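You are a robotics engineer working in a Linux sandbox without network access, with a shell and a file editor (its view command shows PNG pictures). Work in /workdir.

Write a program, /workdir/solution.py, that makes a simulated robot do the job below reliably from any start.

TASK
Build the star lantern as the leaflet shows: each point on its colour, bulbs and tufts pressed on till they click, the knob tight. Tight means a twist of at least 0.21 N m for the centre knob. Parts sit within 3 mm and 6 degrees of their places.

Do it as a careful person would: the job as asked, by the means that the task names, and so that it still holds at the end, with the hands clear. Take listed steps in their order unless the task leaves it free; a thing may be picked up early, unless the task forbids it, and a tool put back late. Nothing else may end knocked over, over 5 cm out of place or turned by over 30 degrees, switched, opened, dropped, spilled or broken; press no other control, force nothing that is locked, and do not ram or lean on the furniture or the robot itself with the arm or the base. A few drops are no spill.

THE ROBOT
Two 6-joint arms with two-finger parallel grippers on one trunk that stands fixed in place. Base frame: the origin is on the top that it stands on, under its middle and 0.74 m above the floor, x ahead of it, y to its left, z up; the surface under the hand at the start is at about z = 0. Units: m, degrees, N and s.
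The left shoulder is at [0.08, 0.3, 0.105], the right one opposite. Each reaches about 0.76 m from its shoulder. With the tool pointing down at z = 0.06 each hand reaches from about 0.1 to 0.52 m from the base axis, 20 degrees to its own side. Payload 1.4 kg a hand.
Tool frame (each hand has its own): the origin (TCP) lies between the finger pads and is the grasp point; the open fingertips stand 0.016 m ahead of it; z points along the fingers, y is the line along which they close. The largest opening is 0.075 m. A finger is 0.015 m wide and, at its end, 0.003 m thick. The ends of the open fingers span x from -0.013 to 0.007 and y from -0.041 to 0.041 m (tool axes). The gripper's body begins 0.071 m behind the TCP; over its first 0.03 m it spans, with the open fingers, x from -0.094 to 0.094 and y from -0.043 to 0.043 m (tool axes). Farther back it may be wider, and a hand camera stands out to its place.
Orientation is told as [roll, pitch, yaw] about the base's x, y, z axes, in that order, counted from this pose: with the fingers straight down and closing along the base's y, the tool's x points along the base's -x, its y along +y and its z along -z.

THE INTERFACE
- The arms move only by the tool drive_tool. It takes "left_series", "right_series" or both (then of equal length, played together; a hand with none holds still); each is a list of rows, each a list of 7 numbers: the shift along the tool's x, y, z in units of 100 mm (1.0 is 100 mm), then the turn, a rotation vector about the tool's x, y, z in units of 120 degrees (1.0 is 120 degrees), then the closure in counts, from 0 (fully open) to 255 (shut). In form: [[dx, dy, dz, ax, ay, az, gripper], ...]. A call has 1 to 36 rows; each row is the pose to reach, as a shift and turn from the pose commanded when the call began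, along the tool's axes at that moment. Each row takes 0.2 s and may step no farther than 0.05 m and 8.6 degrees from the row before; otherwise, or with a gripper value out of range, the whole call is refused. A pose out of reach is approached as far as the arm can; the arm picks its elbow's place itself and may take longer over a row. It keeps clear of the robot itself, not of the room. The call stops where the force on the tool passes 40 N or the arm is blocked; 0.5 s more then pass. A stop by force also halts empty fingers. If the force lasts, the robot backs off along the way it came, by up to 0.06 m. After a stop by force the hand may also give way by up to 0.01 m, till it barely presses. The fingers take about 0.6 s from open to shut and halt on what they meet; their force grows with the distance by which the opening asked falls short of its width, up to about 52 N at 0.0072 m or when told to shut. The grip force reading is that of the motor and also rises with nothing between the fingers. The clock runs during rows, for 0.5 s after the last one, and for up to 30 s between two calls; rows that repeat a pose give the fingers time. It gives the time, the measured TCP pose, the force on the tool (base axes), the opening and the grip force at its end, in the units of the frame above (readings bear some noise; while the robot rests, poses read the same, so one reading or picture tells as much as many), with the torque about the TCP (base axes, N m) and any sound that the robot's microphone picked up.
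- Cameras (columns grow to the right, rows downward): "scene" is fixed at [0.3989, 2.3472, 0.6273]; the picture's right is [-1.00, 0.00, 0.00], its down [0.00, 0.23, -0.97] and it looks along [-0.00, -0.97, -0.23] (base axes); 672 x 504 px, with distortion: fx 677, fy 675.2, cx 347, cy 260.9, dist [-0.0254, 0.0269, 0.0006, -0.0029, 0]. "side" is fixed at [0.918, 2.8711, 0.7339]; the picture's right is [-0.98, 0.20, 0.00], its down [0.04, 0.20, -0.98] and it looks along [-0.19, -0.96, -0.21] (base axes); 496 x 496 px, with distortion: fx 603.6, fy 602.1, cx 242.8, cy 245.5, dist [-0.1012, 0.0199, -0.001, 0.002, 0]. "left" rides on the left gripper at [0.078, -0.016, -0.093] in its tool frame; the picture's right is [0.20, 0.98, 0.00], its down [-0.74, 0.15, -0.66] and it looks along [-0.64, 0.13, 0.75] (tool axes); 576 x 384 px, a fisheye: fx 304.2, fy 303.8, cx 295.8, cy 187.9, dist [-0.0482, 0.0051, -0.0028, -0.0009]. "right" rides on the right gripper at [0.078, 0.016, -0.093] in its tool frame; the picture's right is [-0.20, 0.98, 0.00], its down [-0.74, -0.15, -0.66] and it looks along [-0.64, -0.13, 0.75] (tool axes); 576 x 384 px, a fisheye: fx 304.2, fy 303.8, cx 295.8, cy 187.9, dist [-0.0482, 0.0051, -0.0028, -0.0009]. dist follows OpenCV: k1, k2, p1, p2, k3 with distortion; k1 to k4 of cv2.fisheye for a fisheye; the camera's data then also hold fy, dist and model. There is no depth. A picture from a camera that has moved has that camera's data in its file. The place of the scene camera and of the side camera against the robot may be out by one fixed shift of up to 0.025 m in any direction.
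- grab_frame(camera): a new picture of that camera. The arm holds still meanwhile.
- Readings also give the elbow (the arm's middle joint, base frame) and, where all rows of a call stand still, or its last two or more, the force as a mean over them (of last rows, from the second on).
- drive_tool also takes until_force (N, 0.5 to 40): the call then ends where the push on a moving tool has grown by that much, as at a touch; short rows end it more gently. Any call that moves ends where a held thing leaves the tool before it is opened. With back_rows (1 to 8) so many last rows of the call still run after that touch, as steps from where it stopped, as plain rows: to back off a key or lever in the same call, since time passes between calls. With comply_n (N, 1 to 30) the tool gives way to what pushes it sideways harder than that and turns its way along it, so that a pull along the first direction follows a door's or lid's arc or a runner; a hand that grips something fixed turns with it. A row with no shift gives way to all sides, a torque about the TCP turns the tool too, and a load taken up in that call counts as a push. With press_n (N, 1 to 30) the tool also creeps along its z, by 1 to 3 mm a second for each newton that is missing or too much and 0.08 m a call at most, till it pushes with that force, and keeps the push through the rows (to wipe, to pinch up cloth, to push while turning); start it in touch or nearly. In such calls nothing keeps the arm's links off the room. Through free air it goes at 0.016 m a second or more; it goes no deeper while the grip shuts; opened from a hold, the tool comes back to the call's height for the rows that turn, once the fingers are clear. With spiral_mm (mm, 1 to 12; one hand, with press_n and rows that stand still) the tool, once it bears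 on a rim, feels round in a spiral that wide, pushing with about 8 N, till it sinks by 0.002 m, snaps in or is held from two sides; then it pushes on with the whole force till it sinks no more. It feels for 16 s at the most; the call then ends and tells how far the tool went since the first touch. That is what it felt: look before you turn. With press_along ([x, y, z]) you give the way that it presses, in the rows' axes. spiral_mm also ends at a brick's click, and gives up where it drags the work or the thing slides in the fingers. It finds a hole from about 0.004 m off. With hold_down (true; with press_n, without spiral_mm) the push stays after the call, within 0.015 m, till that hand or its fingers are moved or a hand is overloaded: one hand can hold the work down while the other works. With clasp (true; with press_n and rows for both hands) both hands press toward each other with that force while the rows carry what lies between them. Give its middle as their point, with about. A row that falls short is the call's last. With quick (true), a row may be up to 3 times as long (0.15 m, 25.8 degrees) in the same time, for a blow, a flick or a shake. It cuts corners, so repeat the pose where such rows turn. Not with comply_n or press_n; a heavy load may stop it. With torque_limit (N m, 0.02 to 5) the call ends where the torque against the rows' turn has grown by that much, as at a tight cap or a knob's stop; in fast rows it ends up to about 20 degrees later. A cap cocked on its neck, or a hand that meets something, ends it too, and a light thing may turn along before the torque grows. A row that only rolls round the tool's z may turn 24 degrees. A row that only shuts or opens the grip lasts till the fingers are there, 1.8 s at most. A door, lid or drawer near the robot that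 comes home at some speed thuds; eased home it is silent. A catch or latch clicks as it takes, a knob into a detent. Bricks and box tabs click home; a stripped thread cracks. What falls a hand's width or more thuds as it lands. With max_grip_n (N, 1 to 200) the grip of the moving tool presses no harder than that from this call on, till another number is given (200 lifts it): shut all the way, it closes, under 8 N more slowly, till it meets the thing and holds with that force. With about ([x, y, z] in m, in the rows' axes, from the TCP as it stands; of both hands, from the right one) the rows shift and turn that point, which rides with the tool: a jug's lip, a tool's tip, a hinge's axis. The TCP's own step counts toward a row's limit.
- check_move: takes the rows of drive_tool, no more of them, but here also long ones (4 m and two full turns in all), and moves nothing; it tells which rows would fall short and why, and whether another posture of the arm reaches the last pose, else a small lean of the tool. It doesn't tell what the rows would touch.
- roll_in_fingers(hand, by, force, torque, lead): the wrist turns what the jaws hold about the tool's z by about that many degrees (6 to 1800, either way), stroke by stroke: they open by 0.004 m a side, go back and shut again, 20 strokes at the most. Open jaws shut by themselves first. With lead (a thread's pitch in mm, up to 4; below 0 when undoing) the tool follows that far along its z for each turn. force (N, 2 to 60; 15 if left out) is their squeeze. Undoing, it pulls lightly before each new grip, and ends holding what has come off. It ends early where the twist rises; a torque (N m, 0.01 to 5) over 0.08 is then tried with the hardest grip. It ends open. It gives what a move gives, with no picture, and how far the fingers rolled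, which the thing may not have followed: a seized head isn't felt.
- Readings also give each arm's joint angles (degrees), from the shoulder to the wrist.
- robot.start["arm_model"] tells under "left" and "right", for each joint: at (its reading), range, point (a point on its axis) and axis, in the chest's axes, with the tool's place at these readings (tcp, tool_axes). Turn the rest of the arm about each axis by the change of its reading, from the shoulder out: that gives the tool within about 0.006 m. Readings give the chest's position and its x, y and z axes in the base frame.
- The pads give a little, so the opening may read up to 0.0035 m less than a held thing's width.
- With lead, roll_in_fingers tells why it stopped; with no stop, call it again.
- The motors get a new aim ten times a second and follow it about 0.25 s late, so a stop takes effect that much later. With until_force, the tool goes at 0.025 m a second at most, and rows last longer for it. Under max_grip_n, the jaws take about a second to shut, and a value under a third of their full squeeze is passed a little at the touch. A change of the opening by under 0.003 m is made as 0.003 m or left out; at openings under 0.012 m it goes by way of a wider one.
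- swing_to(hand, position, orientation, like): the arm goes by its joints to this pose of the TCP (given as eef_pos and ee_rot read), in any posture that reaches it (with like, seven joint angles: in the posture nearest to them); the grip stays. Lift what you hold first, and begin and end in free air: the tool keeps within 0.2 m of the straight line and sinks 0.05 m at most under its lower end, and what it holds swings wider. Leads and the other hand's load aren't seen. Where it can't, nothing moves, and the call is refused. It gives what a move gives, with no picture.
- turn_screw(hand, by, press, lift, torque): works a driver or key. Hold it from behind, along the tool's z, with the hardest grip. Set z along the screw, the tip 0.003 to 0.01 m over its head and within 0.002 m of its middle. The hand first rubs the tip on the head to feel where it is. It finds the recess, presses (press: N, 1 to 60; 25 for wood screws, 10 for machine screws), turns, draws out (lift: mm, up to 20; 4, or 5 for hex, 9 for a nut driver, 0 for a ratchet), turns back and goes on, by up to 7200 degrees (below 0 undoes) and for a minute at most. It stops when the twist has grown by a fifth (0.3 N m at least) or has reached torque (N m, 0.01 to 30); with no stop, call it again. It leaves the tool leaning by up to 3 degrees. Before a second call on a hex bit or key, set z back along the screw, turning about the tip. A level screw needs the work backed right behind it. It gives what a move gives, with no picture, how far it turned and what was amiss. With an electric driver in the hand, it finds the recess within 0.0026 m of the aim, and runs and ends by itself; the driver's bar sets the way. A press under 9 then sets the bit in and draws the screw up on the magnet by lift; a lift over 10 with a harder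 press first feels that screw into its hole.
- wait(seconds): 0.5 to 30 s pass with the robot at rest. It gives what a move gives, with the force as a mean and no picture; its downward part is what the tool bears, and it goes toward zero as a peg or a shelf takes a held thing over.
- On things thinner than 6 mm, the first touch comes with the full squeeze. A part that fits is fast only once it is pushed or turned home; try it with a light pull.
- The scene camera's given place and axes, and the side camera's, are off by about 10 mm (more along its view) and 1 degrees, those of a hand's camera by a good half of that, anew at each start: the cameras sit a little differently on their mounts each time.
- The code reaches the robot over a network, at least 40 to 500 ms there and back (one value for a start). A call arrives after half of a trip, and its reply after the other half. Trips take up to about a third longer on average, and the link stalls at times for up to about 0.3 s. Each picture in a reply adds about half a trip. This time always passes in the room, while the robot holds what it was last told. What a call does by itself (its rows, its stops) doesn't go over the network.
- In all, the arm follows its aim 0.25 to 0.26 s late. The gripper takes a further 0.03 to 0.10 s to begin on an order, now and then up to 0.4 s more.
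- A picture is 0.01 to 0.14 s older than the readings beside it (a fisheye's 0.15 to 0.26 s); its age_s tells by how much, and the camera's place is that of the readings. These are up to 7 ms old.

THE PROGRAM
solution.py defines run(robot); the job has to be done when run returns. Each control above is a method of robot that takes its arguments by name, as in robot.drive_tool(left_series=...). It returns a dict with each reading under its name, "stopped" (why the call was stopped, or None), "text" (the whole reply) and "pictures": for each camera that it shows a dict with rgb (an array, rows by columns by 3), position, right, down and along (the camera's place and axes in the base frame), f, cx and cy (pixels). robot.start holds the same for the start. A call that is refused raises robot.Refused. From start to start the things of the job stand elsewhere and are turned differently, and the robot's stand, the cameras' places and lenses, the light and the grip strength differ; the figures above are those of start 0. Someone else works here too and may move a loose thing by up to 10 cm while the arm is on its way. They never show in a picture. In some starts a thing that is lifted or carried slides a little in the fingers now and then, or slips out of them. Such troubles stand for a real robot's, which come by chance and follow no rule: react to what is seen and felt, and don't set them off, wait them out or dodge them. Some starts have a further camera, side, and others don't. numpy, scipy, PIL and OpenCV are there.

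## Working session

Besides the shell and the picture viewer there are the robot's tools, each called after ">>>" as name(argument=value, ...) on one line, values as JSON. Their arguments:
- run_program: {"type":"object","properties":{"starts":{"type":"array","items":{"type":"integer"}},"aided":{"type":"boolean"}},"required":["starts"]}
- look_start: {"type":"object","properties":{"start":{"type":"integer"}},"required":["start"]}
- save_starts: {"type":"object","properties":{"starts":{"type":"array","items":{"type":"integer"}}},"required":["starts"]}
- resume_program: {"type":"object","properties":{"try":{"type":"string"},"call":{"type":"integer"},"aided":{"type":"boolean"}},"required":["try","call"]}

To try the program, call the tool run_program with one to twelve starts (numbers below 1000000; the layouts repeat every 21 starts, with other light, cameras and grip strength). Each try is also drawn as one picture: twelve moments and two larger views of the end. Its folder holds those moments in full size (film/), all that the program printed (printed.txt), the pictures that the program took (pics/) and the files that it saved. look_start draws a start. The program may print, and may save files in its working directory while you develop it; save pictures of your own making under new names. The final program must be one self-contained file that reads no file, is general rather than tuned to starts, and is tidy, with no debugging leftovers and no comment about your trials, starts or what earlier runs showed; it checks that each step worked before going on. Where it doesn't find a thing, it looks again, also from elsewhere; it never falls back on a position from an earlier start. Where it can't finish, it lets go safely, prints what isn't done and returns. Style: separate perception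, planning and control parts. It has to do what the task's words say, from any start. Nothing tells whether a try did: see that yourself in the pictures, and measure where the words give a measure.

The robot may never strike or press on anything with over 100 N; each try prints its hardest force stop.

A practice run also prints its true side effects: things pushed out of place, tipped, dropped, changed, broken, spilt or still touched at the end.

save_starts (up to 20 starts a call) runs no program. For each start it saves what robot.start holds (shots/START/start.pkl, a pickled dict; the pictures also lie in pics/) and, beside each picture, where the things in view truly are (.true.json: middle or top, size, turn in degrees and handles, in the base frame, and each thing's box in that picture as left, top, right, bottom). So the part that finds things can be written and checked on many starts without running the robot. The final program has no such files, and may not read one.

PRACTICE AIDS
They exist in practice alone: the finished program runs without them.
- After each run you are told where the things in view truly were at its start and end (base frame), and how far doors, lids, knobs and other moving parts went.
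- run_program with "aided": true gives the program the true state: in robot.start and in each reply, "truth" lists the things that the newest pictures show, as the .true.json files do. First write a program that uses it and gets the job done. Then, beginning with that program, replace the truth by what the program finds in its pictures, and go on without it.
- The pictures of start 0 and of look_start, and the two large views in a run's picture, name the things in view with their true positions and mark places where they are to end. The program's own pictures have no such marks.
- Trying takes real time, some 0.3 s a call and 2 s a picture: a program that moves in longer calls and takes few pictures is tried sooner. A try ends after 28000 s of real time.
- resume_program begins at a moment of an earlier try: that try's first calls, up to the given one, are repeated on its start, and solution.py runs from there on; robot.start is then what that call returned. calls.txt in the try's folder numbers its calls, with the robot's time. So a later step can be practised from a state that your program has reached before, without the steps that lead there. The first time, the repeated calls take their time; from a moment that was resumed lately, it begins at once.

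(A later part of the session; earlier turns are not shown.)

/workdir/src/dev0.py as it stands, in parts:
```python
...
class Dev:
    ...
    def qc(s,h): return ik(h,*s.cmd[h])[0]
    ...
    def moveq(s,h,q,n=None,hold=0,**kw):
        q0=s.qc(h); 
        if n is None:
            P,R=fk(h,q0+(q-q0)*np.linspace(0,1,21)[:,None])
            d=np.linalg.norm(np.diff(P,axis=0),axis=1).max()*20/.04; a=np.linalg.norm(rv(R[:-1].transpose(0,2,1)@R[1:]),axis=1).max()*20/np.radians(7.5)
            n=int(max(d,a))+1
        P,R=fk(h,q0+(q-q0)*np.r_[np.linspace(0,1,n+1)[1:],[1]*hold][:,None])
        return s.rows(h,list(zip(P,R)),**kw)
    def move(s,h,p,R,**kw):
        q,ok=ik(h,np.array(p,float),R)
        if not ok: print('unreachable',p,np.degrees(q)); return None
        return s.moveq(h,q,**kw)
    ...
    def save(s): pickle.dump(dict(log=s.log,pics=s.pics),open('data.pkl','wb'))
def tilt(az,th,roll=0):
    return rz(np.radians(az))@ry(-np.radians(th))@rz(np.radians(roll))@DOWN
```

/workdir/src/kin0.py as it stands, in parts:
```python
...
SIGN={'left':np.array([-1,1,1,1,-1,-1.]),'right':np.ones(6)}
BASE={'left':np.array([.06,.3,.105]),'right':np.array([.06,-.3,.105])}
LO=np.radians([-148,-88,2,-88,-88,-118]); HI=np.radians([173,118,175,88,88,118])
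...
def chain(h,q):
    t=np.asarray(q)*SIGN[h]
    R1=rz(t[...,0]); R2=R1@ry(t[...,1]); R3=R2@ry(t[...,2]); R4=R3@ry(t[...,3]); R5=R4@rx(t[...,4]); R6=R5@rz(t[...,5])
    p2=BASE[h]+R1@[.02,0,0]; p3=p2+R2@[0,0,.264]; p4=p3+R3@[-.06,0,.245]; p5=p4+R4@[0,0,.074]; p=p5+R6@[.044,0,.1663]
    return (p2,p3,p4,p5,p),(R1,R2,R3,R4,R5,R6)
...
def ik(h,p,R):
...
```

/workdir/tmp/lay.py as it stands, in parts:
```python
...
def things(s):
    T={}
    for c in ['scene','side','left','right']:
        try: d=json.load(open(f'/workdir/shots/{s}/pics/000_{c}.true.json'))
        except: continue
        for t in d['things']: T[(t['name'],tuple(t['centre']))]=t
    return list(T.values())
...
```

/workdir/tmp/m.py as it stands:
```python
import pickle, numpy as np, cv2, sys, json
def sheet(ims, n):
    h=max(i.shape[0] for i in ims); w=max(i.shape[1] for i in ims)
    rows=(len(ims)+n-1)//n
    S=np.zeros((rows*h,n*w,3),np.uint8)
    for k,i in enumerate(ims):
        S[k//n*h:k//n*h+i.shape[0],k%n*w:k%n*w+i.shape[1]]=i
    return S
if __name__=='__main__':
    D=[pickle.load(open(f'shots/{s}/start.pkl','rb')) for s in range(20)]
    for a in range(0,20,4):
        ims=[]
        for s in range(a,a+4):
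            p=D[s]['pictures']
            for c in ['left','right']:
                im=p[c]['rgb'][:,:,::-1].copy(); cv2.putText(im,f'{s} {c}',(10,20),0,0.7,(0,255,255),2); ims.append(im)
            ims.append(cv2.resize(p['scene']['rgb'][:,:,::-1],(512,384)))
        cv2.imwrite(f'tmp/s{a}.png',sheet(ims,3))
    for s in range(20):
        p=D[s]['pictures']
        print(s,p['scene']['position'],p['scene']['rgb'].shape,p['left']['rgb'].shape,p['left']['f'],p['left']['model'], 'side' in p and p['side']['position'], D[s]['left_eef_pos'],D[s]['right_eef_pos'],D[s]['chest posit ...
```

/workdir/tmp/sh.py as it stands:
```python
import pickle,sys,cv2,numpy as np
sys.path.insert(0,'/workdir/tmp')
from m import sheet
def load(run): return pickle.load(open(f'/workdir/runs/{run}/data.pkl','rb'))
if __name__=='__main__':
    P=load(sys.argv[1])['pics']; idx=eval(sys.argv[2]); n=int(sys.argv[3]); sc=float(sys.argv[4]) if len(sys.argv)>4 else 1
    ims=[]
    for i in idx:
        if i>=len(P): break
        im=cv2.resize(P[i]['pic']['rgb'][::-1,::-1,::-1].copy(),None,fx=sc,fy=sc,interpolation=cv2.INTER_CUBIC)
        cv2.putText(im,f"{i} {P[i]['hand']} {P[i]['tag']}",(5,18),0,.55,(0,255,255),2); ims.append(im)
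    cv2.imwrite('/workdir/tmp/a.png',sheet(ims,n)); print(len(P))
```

View /workdir/start0/pics/000_left.png

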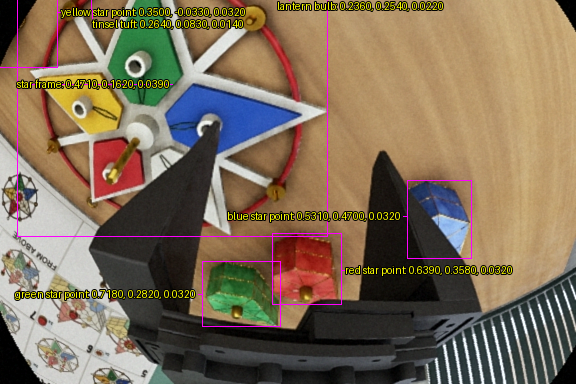

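```bash
cd /workdir; python tmp/sh.py 005_start0 "[21,24,26,33,34,36,38,39,41,42,44,46]" 3 1; python - <<'E'
import sys; sys.path.insert(0,'tmp')
from lay import things
for t in things(0): print(t)
E
```

```text
47
{'name': 'star frame', 'centre': [0.471, 0.162, 0.039], 'size': [0.299, 0.301, 0.079], 'yaw': -129.0, 'tilt': 0, 'foot_top_z': [-0.001, 0.078], 'box': [520, -6, 619, 181]}
{'name': 'red star point', 'centre': [0.639, 0.358, 0.032], 'size': [0.126, 0.079, 0.063], 'yaw': 45.0, 'tilt': 0, 'foot_top_z': [0.0, 0.063], 'box': [615, 159, 619, 174]}
{'name': 'yellow star point', 'centre': [0.35, -0.033, 0.032], 'size': [0.126, 0.079, 0.063], 'yaw': -42.0, 'tilt': 0, 'foot_top_z': [0.0, 0.063], 'box': [458, -94, 610, 96]}
{'name': 'green star point', 'centre': [0.718, 0.282, 0.032], 'size': [0.126, 0.079, 0.063], 'yaw': 49.0, 'tilt': 0, 'foot_top_z': [0.0, 0.063], 'box': [586, 178, 619, 225]}
{'name': 'blue star point', 'centre': [0.531, 0.47, 0.032], 'size': [0.126, 0.079, 0.063], 'yaw': 47.0, 'tilt': 0, 'foot_top_z': [0.0, 0.063]}
{'name': 'white star point', 'centre': [0.303, -0.145, 0.032], 'size': [0.126, 0.079, 0.063], 'yaw': -48.0, 'tilt': 0, 'foot_top_z': [0.0, 0.063], 'box': [366, -130, 599, 70]}
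{'name': 'centre rosette', 'centre': [0.194, -0.241, 0.009], 'size': [0.088, 0.084, 0.018], 'yaw': -152.0, 'tilt': 0, 'foot_top_z': [0.0, 0.018], 'box': [257, -134, 331, -123]}
{'name': 'lantern bulb', 'centre': [0.236, 0.254, 0.022], 'size': [0.018, 0.018, 0.032], 'yaw': -132.0, 'tilt': 0, 'foot_top_z': [0.006, 0.038]}
{'name': 'lantern bulb', 'centre': [0.208, 0.222, 0.022], 'size': [0.018, 0.018, 0.032], 'yaw': -132.0, 'tilt': 0, 'foot_top_z': [0.006, 0.038]}
{'name': 'lantern bulb', 'centre': [0.18, 0.191, 0.022], 'size': [0.018, 0.018, 0.032], 'yaw': -132.0, 'tilt': 0, 'foot_top_z': [0.006, 0.038]}
{'name': 'lantern bulb', 'centre': [0.152, 0.16, 0.022], 'size': [0.018, 0.018, 0.032], 'yaw': -132.0, 'tilt': 0, 'foot_top_z': [0.006, 0.038]}
{'name': 'lantern bulb', 'centre': [0.125, 0.128, 0.022], 'size': [0.018, 0.018, 0.032], 'yaw': -132.0, 'tilt': 0, 'foot_top_z': [0.006, 0.038]}
{'name': 'tinsel tuft', 'centre': [0.264, 0.083, 0.014], 'size': [0.027, 0.027, 0.028], 'yaw': -130.0, 'tilt': 0, 'foot_top_z': [0.0, 0.029]}
{'name': 'tinsel tuft', 'centre': [0.208, 0.046, 0.014], 'size': [0.027, 0.027, 0.028], 'yaw': -111.0, 'tilt': 0, 'foot_top_z': [0.0, 0.029]}
{'name': 'tinsel tuft', 'centre': [0.239, -0.028, 0.014], 'size': [0.027, 0.027, 0.028], 'yaw': -138.0, 'tilt': 0, 'foot_top_z': [0.0, 0.029]}
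{'name': 'tinsel tuft', 'centre': [0.182, -0.13, 0.014], 'size': [0.027, 0.027, 0.028], 'yaw': -134.0, 'tilt': 0, 'foot_top_z': [0.0, 0.029]}
```

View /workdir/tmp/a.png

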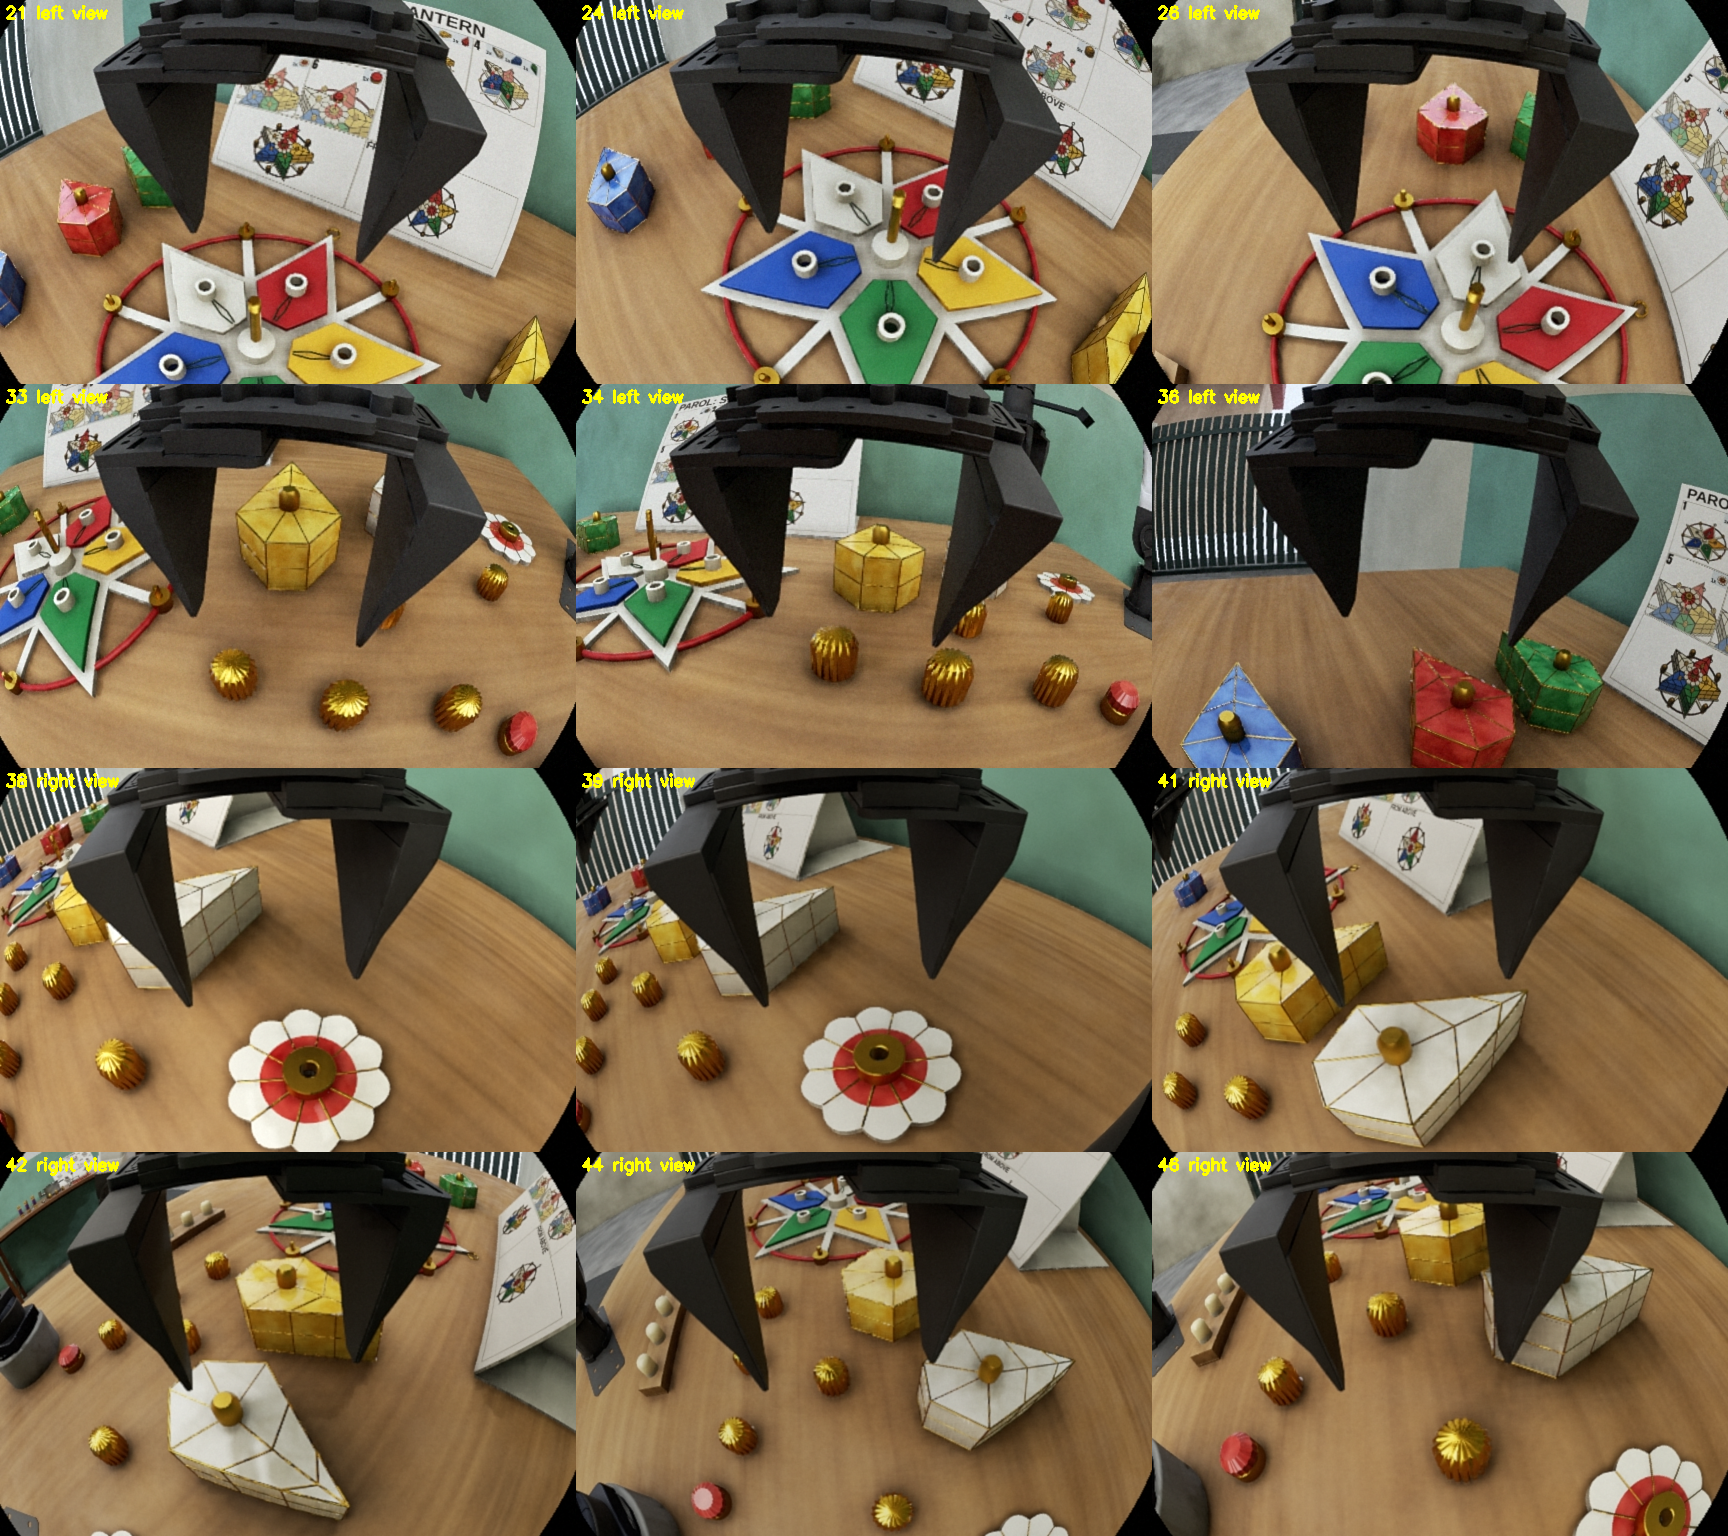

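View /workdir/start0/pics/000_scene.png

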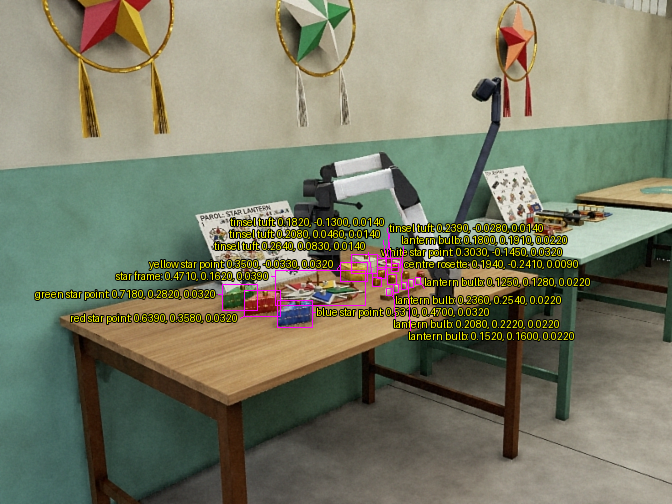

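```bash
cd /workdir; python - <<'E'
import sys; sys.path[:0]=['tmp','src']
from lay import things
from m import sheet
import numpy as np, cv2, pickle
names=set()
for s in range(21):
    T=things(s); names|={t['name'] for t in T}
    f=[t for t in T if t['name']=='star frame'][0]; a=np.radians(f['yaw']+90); X=np.array([np.cos(a),np.sin(a)]); Y=np.array([-X[1],X[0]]); post=np.array(f['centre'][:2])-.0235*X
    out=[]
    for t in T:
        if 'leaf' in t['name'] or 'point' in t['name']:
            d=np.array(t['centre'][:2])-post; out.append(f"{t['name'][:4]}({d@X:.2f},{d@Y:.2f},{(t['yaw']-f['yaw']-90+180)%360-180:.0f})")
    print(s,post.round(3),f['yaw']+90,*sorted(out))
print(names)
ims=[]
for s in range(21):
    d=pickle.load(open(f'shots/{s}/start.pkl','rb'))
    im=cv2.resize(d['pictures']['left']['rgb'][::-1,::-1,::-1].copy(),None,fx=.6,fy=.6,interpolation=cv2.INTER_AREA); cv2.putText(im,str(s),(5,18),0,.6,(0,255,255),2); ims.append(im)
cv2.imwrite('tmp/a.png',sheet(ims,5))
E
```

```text
0 [0.453 0.177] -39.0 blue(-0.12,0.28,86) gree(0.14,0.25,88) red (0.03,0.26,84) whit(0.09,-0.34,-9) yell(0.05,-0.23,-3)
1 [ 0.51  -0.042] -89.0 blue(-0.11,0.23,89) gree(0.14,0.25,90) red (0.01,0.28,89) whit(0.18,-0.33,-7) yell(0.10,-0.23,3)
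2 [0.457 0.185] -40.0 blue(-0.12,0.28,84) gree(0.15,0.27,94) red (0.03,0.26,80) whit(0.09,-0.36,-1) yell(0.08,-0.24,1)
3 [0.459 0.186] -41.0 blue(-0.10,0.28,95) gree(0.19,0.26,88) red (0.01,0.26,95) whit(0.06,-0.35,-1) yell(0.07,-0.23,7)
4 [0.473 0.191] -47.0 blue(-0.25,0.16,94) gree(0.11,0.28,101) red (-0.01,0.25,100) whit(0.13,-0.36,4) yell(0.08,-0.25,6)
5 [0.337 0.282] -1.0 blue(-0.15,0.24,104) gree(0.11,0.32,99) red (-0.00,0.32,79) whit(0.19,-0.34,3) yell(0.13,-0.22,-2)
6 [0.454 0.187] -41.0 blue(-0.21,0.20,61) gree(0.15,0.28,66) red (0.03,0.28,86) whit(0.04,-0.36,-4) yell(0.16,-0.24,-9)
7 [0.449 0.201] -42.0 blue(-0.09,0.30,98) gree(0.16,0.25,92) red (0.03,0.25,91) whit(0.13,-0.36,0) yell(0.11,-0.23,-8)
8 [0.424 0.203] -39.0 blue(-0.05,0.28,88) gree(0.19,0.26,77) red (0.05,0.24,87) whit(0.18,-0.35,-11) yell(0.13,-0.24,-9)
9 [ 0.537 -0.005] 267.0 blue(-0.19,0.23,78) gree(0.09,0.26,97) lant(0.31,0.03,-87) red (-0.02,0.25,97) whit(0.08,-0.33,12) yell(0.07,-0.21,0)
10 [0.269 0.359] 5.0 blue(-0.05,0.31,92) gree(0.19,0.24,82) lant(0.34,0.02,-97) red (0.05,0.25,90) whit(0.12,-0.38,-8) yell(0.10,-0.25,-15)
11 [0.466 0.16 ] -47.0 blue(-0.23,0.11,110) gree(0.08,0.30,73) red (-0.05,0.31,88) whit(0.10,-0.34,5) yell(0.12,-0.22,1)
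12 [0.459 0.16 ] -41.0 blue(-0.20,0.19,97) gree(0.12,0.27,69) red (-0.00,0.29,83) whit(0.15,-0.35,-22) yell(0.06,-0.23,0)
13 [0.413 0.202] -45.0 blue(-0.13,0.28,76) gree(0.16,0.29,95) red (0.04,0.26,95) whit(0.13,-0.32,-8) yell(0.20,-0.21,-3)
14 [0.275 0.363] -1.0 blue(-0.11,0.25,104) gree(0.18,0.27,70) lant(0.30,-0.07,-86) red (0.01,0.25,97) whit(0.09,-0.34,1) yell(0.12,-0.21,0)
15 [0.465 0.184] -48.0 blue(-0.15,0.28,78) gree(0.09,0.28,72) red (-0.04,0.26,93) whit(0.22,-0.34,-7) yell(0.10,-0.24,3)
16 [ 0.482 -0.018] 269.0 blue(-0.11,0.27,89) gree(0.15,0.28,88) red (0.02,0.31,96) whit(0.11,-0.33,0) yell(0.10,-0.22,-7)
17 [0.437 0.21 ] -46.0 blue(-0.11,0.24,102) gree(0.14,0.29,92) red (0.02,0.24,88) whit(0.16,-0.34,6) yell(0.17,-0.22,-6)
18 [0.457 0.181] -45.0 blue(-0.22,0.15,113) gree(0.11,0.24,73) red (-0.00,0.24,92) whit(0.11,-0.34,-13) yell(0.11,-0.23,-5)
19 [ 0.5   -0.049] -88.0 blue(-0.21,0.24,90) gree(0.14,0.25,100) red (-0.01,0.30,93) whit(0.08,-0.35,-10) yell(0.09,-0.23,-13)
20 [0.439 0.157] -45.0 blue(-0.15,0.25,69) gree(0.12,0.24,71) lant(0.30,-0.10,-91) red (0.00,0.25,93) whit(0.09,-0.34,4) yell(0.08,-0.23,-9)
{'blue star point', 'yellow star point', 'green star point', 'centre rosette', 'star frame', 'lantern leaflet', 'tinsel tuft', 'centre knob', 'bulb block', 'red star point', 'white star point', 'lantern bulb'}
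```

View /workdir/tmp/a.png

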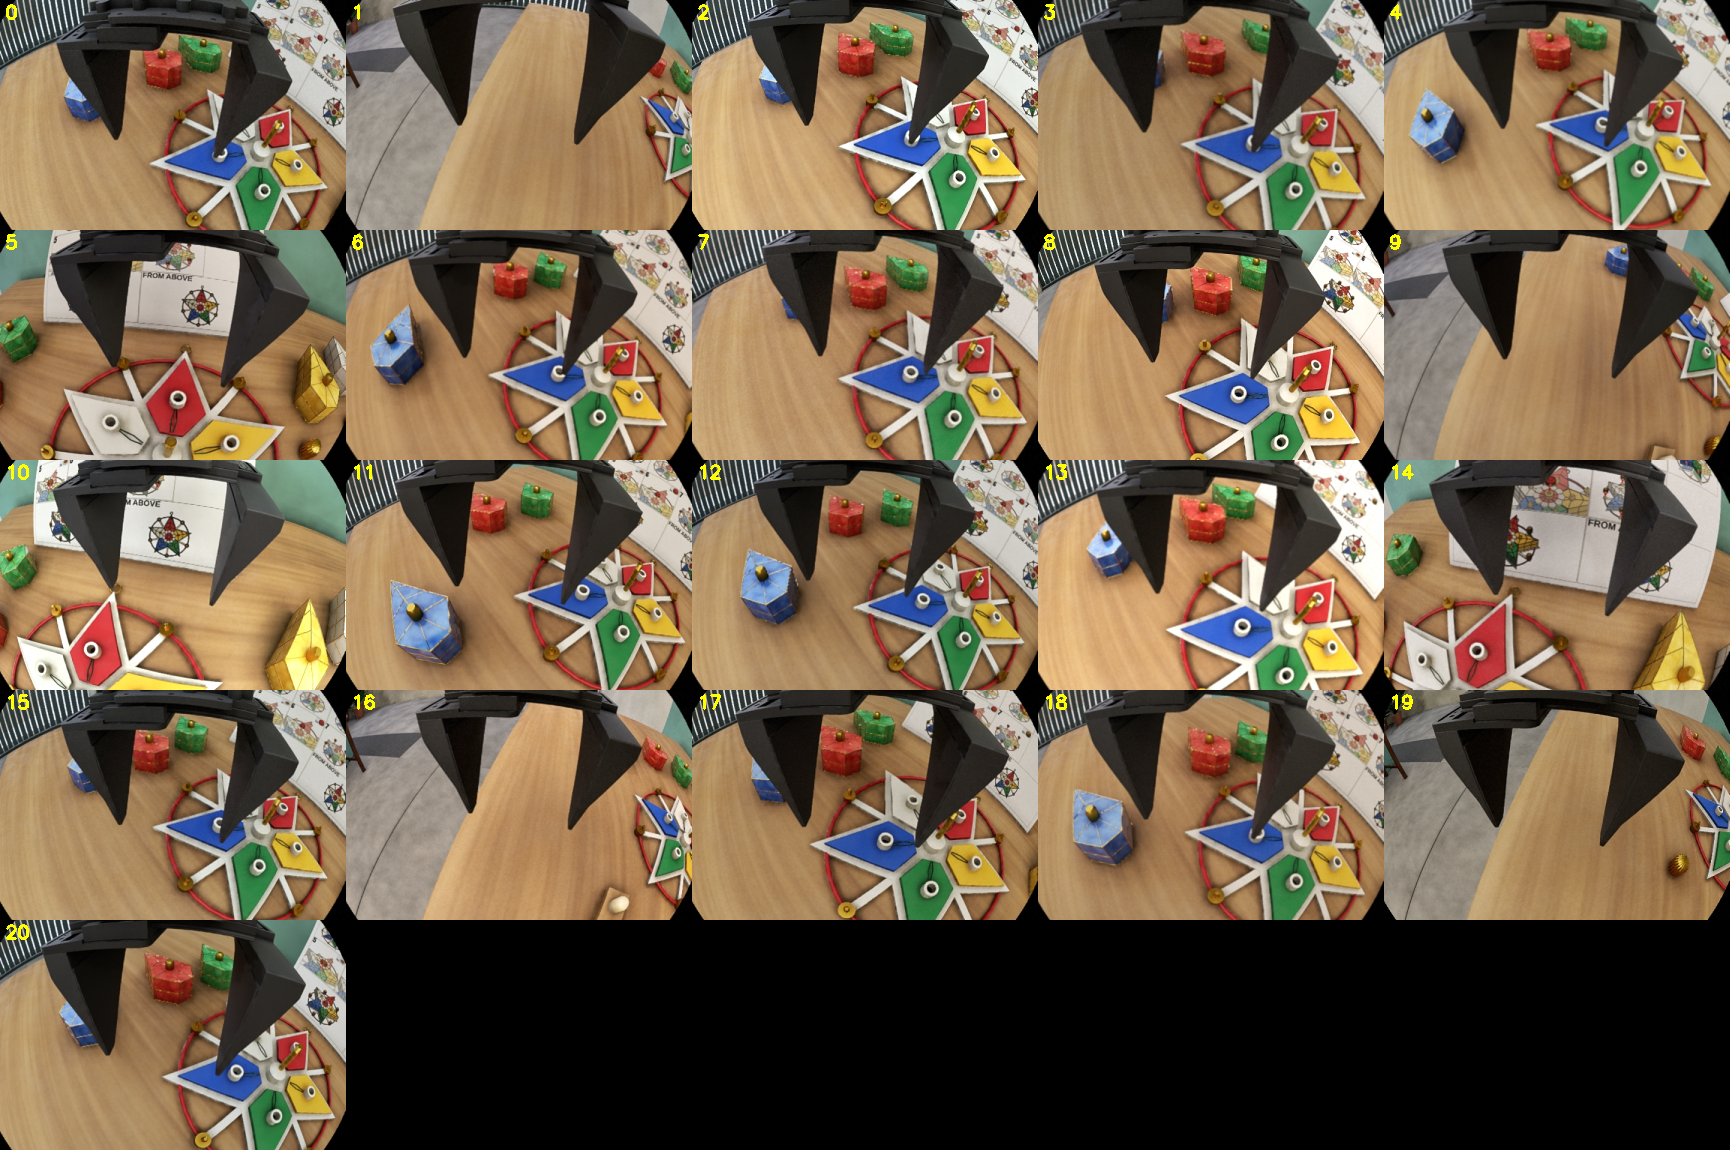

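```bash
cd /workdir; python - <<'E'
import sys; sys.path[:0]=['tmp','src']
from sh import load
import numpy as np, cv2
from m import sheet
P=load('005_start0')['pics']
ims=[]
for i in [1,15,17,3]:
    im=P[i]['pic']['rgb'][110:384,70:520,::-1].astype(float)
    im=(255*(im/255)**.5).astype(np.uint8)
    im=cv2.resize(im,None,fx=2,fy=2,interpolation=cv2.INTER_CUBIC)
    for x in range(100,520,50): cv2.putText(im,str(x),((x-70)*2,12),0,.4,(0,255,255),1); cv2.line(im,((x-70)*2,0),((x-70)*2,6),(0,255,255))
    for y in range(150,384,50): cv2.putText(im,str(y),(8,(y-110)*2),0,.4,(0,255,255),1); cv2.line(im,(0,(y-110)*2),(6,(y-110)*2),(0,255,255))
    ims.append(im); print(P[i]['r']['right_opening'])
cv2.imwrite('tmp/a.png',sheet(ims,2))
E
python tmp/sh.py 005_start0 "[0,2,4,6,8,10]" 3 1 >/dev/null; cp tmp/a.png tmp/b.png;  python - <<'E'
import sys; sys.path[:0]=['/workdir/tmp','/workdir/src']
from sh import load
import numpy as np, cv2
from m import sheet
P=load('005_start0')['pics']
ims=[]
for i in [1,15,17,3]:
    im=P[i]['pic']['rgb'][110:384,70:520,::-1].astype(float)
    im=(255*(im/255)**.5).astype(np.uint8)
    im=cv2.resize(im,None,fx=2,fy=2,interpolation=cv2.INTER_CUBIC)
    for x in range(100,520,50): cv2.putText(im,str(x),((x-70)*2,12),0,.4,(0,255,255),1); cv2.line(im,((x-70)*2,0),((x-70)*2,6),(0,255,255))
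    for y in range(150,384,50): cv2.putText(im,str(y),(8,(y-110)*2),0,.4,(0,255,255),1); cv2.line(im,(0,(y-110)*2),(6,(y-110)*2),(0,255,255))
    ims.append(im)
cv2.imwrite('/workdir/tmp/a.png',sheet(ims,2))
E
```

```text
0.075
0.04
0.016
0.0
```

View /workdir/tmp/a.png

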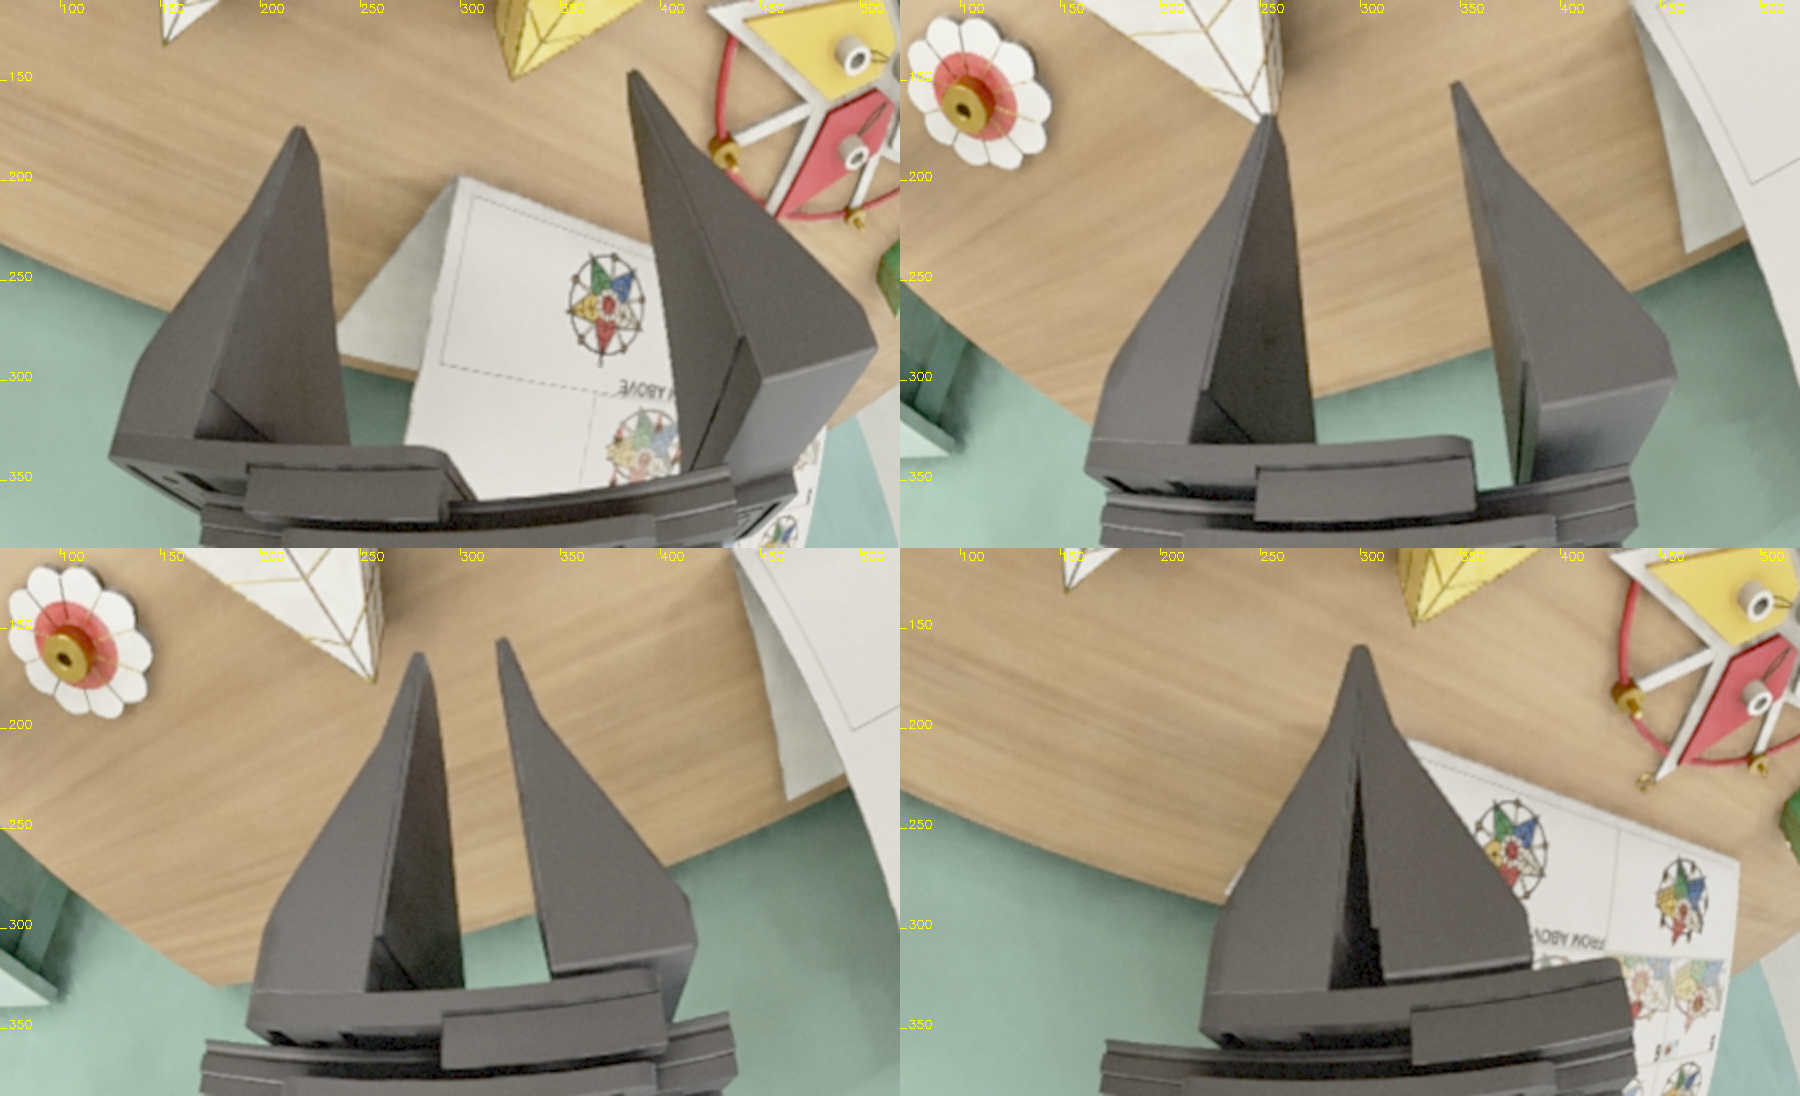

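View /workdir/tmp/b.png

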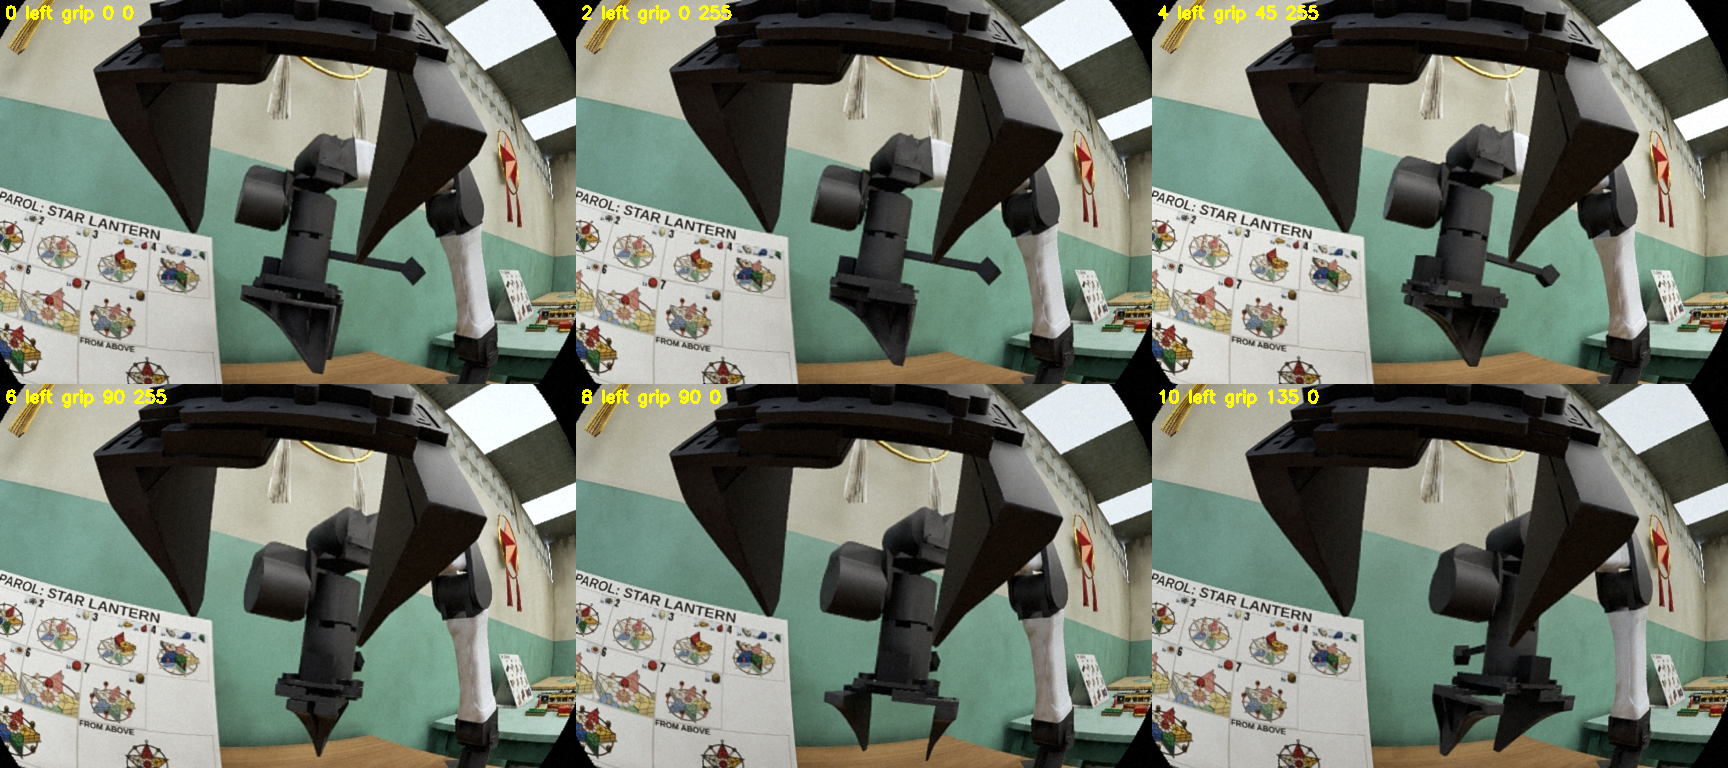

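```bash
cd /workdir; cat > solution.py <<'E'
import sys,os; sys.path[:0]=['/workdir/src','/workdir/tmp']
from dev0 import *
from lay import things
TS=np.array([[0,0,.016,.005],[0,.04,.01,.008],[0,-.04,.01,.008],[-.07,.04,-.07,.025],[-.07,-.04,-.07,.025],[0,.04,-.07,.025],[0,-.04,-.07,.025],[-.044,0,-.12,.035],[-.044,0,-.17,.04],[.078,.016,-.093,.02],[.078,-.016,-.093,.02]])
def balls(h,q):
    P,R=chain(h,q); c=P[4][:,None]+np.einsum('nij,kj->nki',R[5],TS[:,:3])
    a=np.stack([P[1],(P[1]+P[2])/2,P[2],P[3],P[3]+R[3]@[.06,0,0],P[3]-R[3]@[.06,0,0]],1)
    return np.concatenate([c,a],1),np.r_[TS[:,3],[.045]*6]
def run(robot):
    s=int(os.getcwd().split('start')[-1]); rng=np.random.default_rng(s)
    T=things(s%21); f=[t for t in T if t['name']=='star frame'][0]; a=np.radians(f['yaw']+90); X=np.array([np.cos(a),np.sin(a),0]); post=np.array([*f['centre'][:2],0])-.0235*X
    d=Dev(robot)
    def pic(h,tag):
        r=robot.grab_frame(camera=h); d.pics.append(dict(hand=h,tag=tag,pic=r['pictures'][h],truth=r.get('truth'),r={k:v for k,v in d.r.items() if k not in('pictures','truth')},cmd={k:d.qc(k) for k in SIGN}))
    def free(h,q):
        c,r=balls(h,q); o='left' if h=='right' else 'right'; co,ro=balls(o,d.qc(o)[None])
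        lim=.17+np.clip(c[...,2]-.05,0,.3)*.3
        return ((c[...,2]-r>.085)&((c-post)@X+r<lim)&(np.hypot(c[...,0]+.02,c[...,1])-r>.1)&(np.linalg.norm(c[:,:,None]-co[0],axis=3)-r[:,None]-ro>.04).all(2)).all()
    for h in SIGN: pic(h,'start')
    park={h:([.2,.3*sg,.15],tilt(0,0)) for h,sg in(('left',1),('right',-1))}
    for h in SIGN: d.move(h,*park[h],hold=2); pic(h,'park')
    main=min(SIGN,key=lambda h:np.linalg.norm((post-BASE[h])[:2]))
    for h in [main,'left' if main=='right' else 'right']:
        tg=[np.array([*t['centre'][:2],0]) for t in T if 'leaf' not in t['name'] and np.hypot(*(np.array(t['centre'])-BASE[h])[:2])<(.8 if h==main else .6)]
        n=0
        for it in range(20000):
            if n>=(56 if h==main else 30): break
            c=post+rng.normal(0,.04,3)*[1,1,0] if rng.random()<(.65 if h==main else .3) else tg[rng.integers(len(tg))]
            az=np.degrees(np.arctan2(*(c-BASE[h])[1::-1]))+rng.uniform(-1,1)*rng.choice([30,110]); R=tilt(az,rng.uniform(-20,55),rng.normal(0,8))
            look=R@[-np.sin(.4),0,np.cos(.4)]; p=c-look*rng.uniform(.2,.36)-R@[.078,0,-.093]
            q,ok=ik(h,p,R)
            if not ok or np.any(q<LO+.04) or np.any(q>HI-.04) or q[2]<np.radians(22): continue
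            q0=d.qc(h)
            if not free(h,q0+(q-q0)*np.linspace(.1,1,15)[:,None]): continue
            d.grip[h]=int(rng.choice([0,0,60,120,160,200]))
            r=d.moveq(h,q,hold=3)
            if r['stopped']: d.save(); return
            pic(h,'view'); n+=1
        for it in range(3000):
            q=ik(h,np.array(park[h][0]),park[h][1])[0]; q0=d.qc(h); m=(q+q0)/2+rng.normal(0,.3*(it>0),6); t=np.linspace(.1,1,10)[:,None]
            if np.all(m>LO) and np.all(m<HI) and m[2]>.4 and free(h,q0+(m-q0)*t) and free(h,m+(q-m)*t[:-2]): d.moveq(h,m); d.moveq(h,q); break
    d.save(); print(len(d.pics))
E
```

```text
(no output)
```

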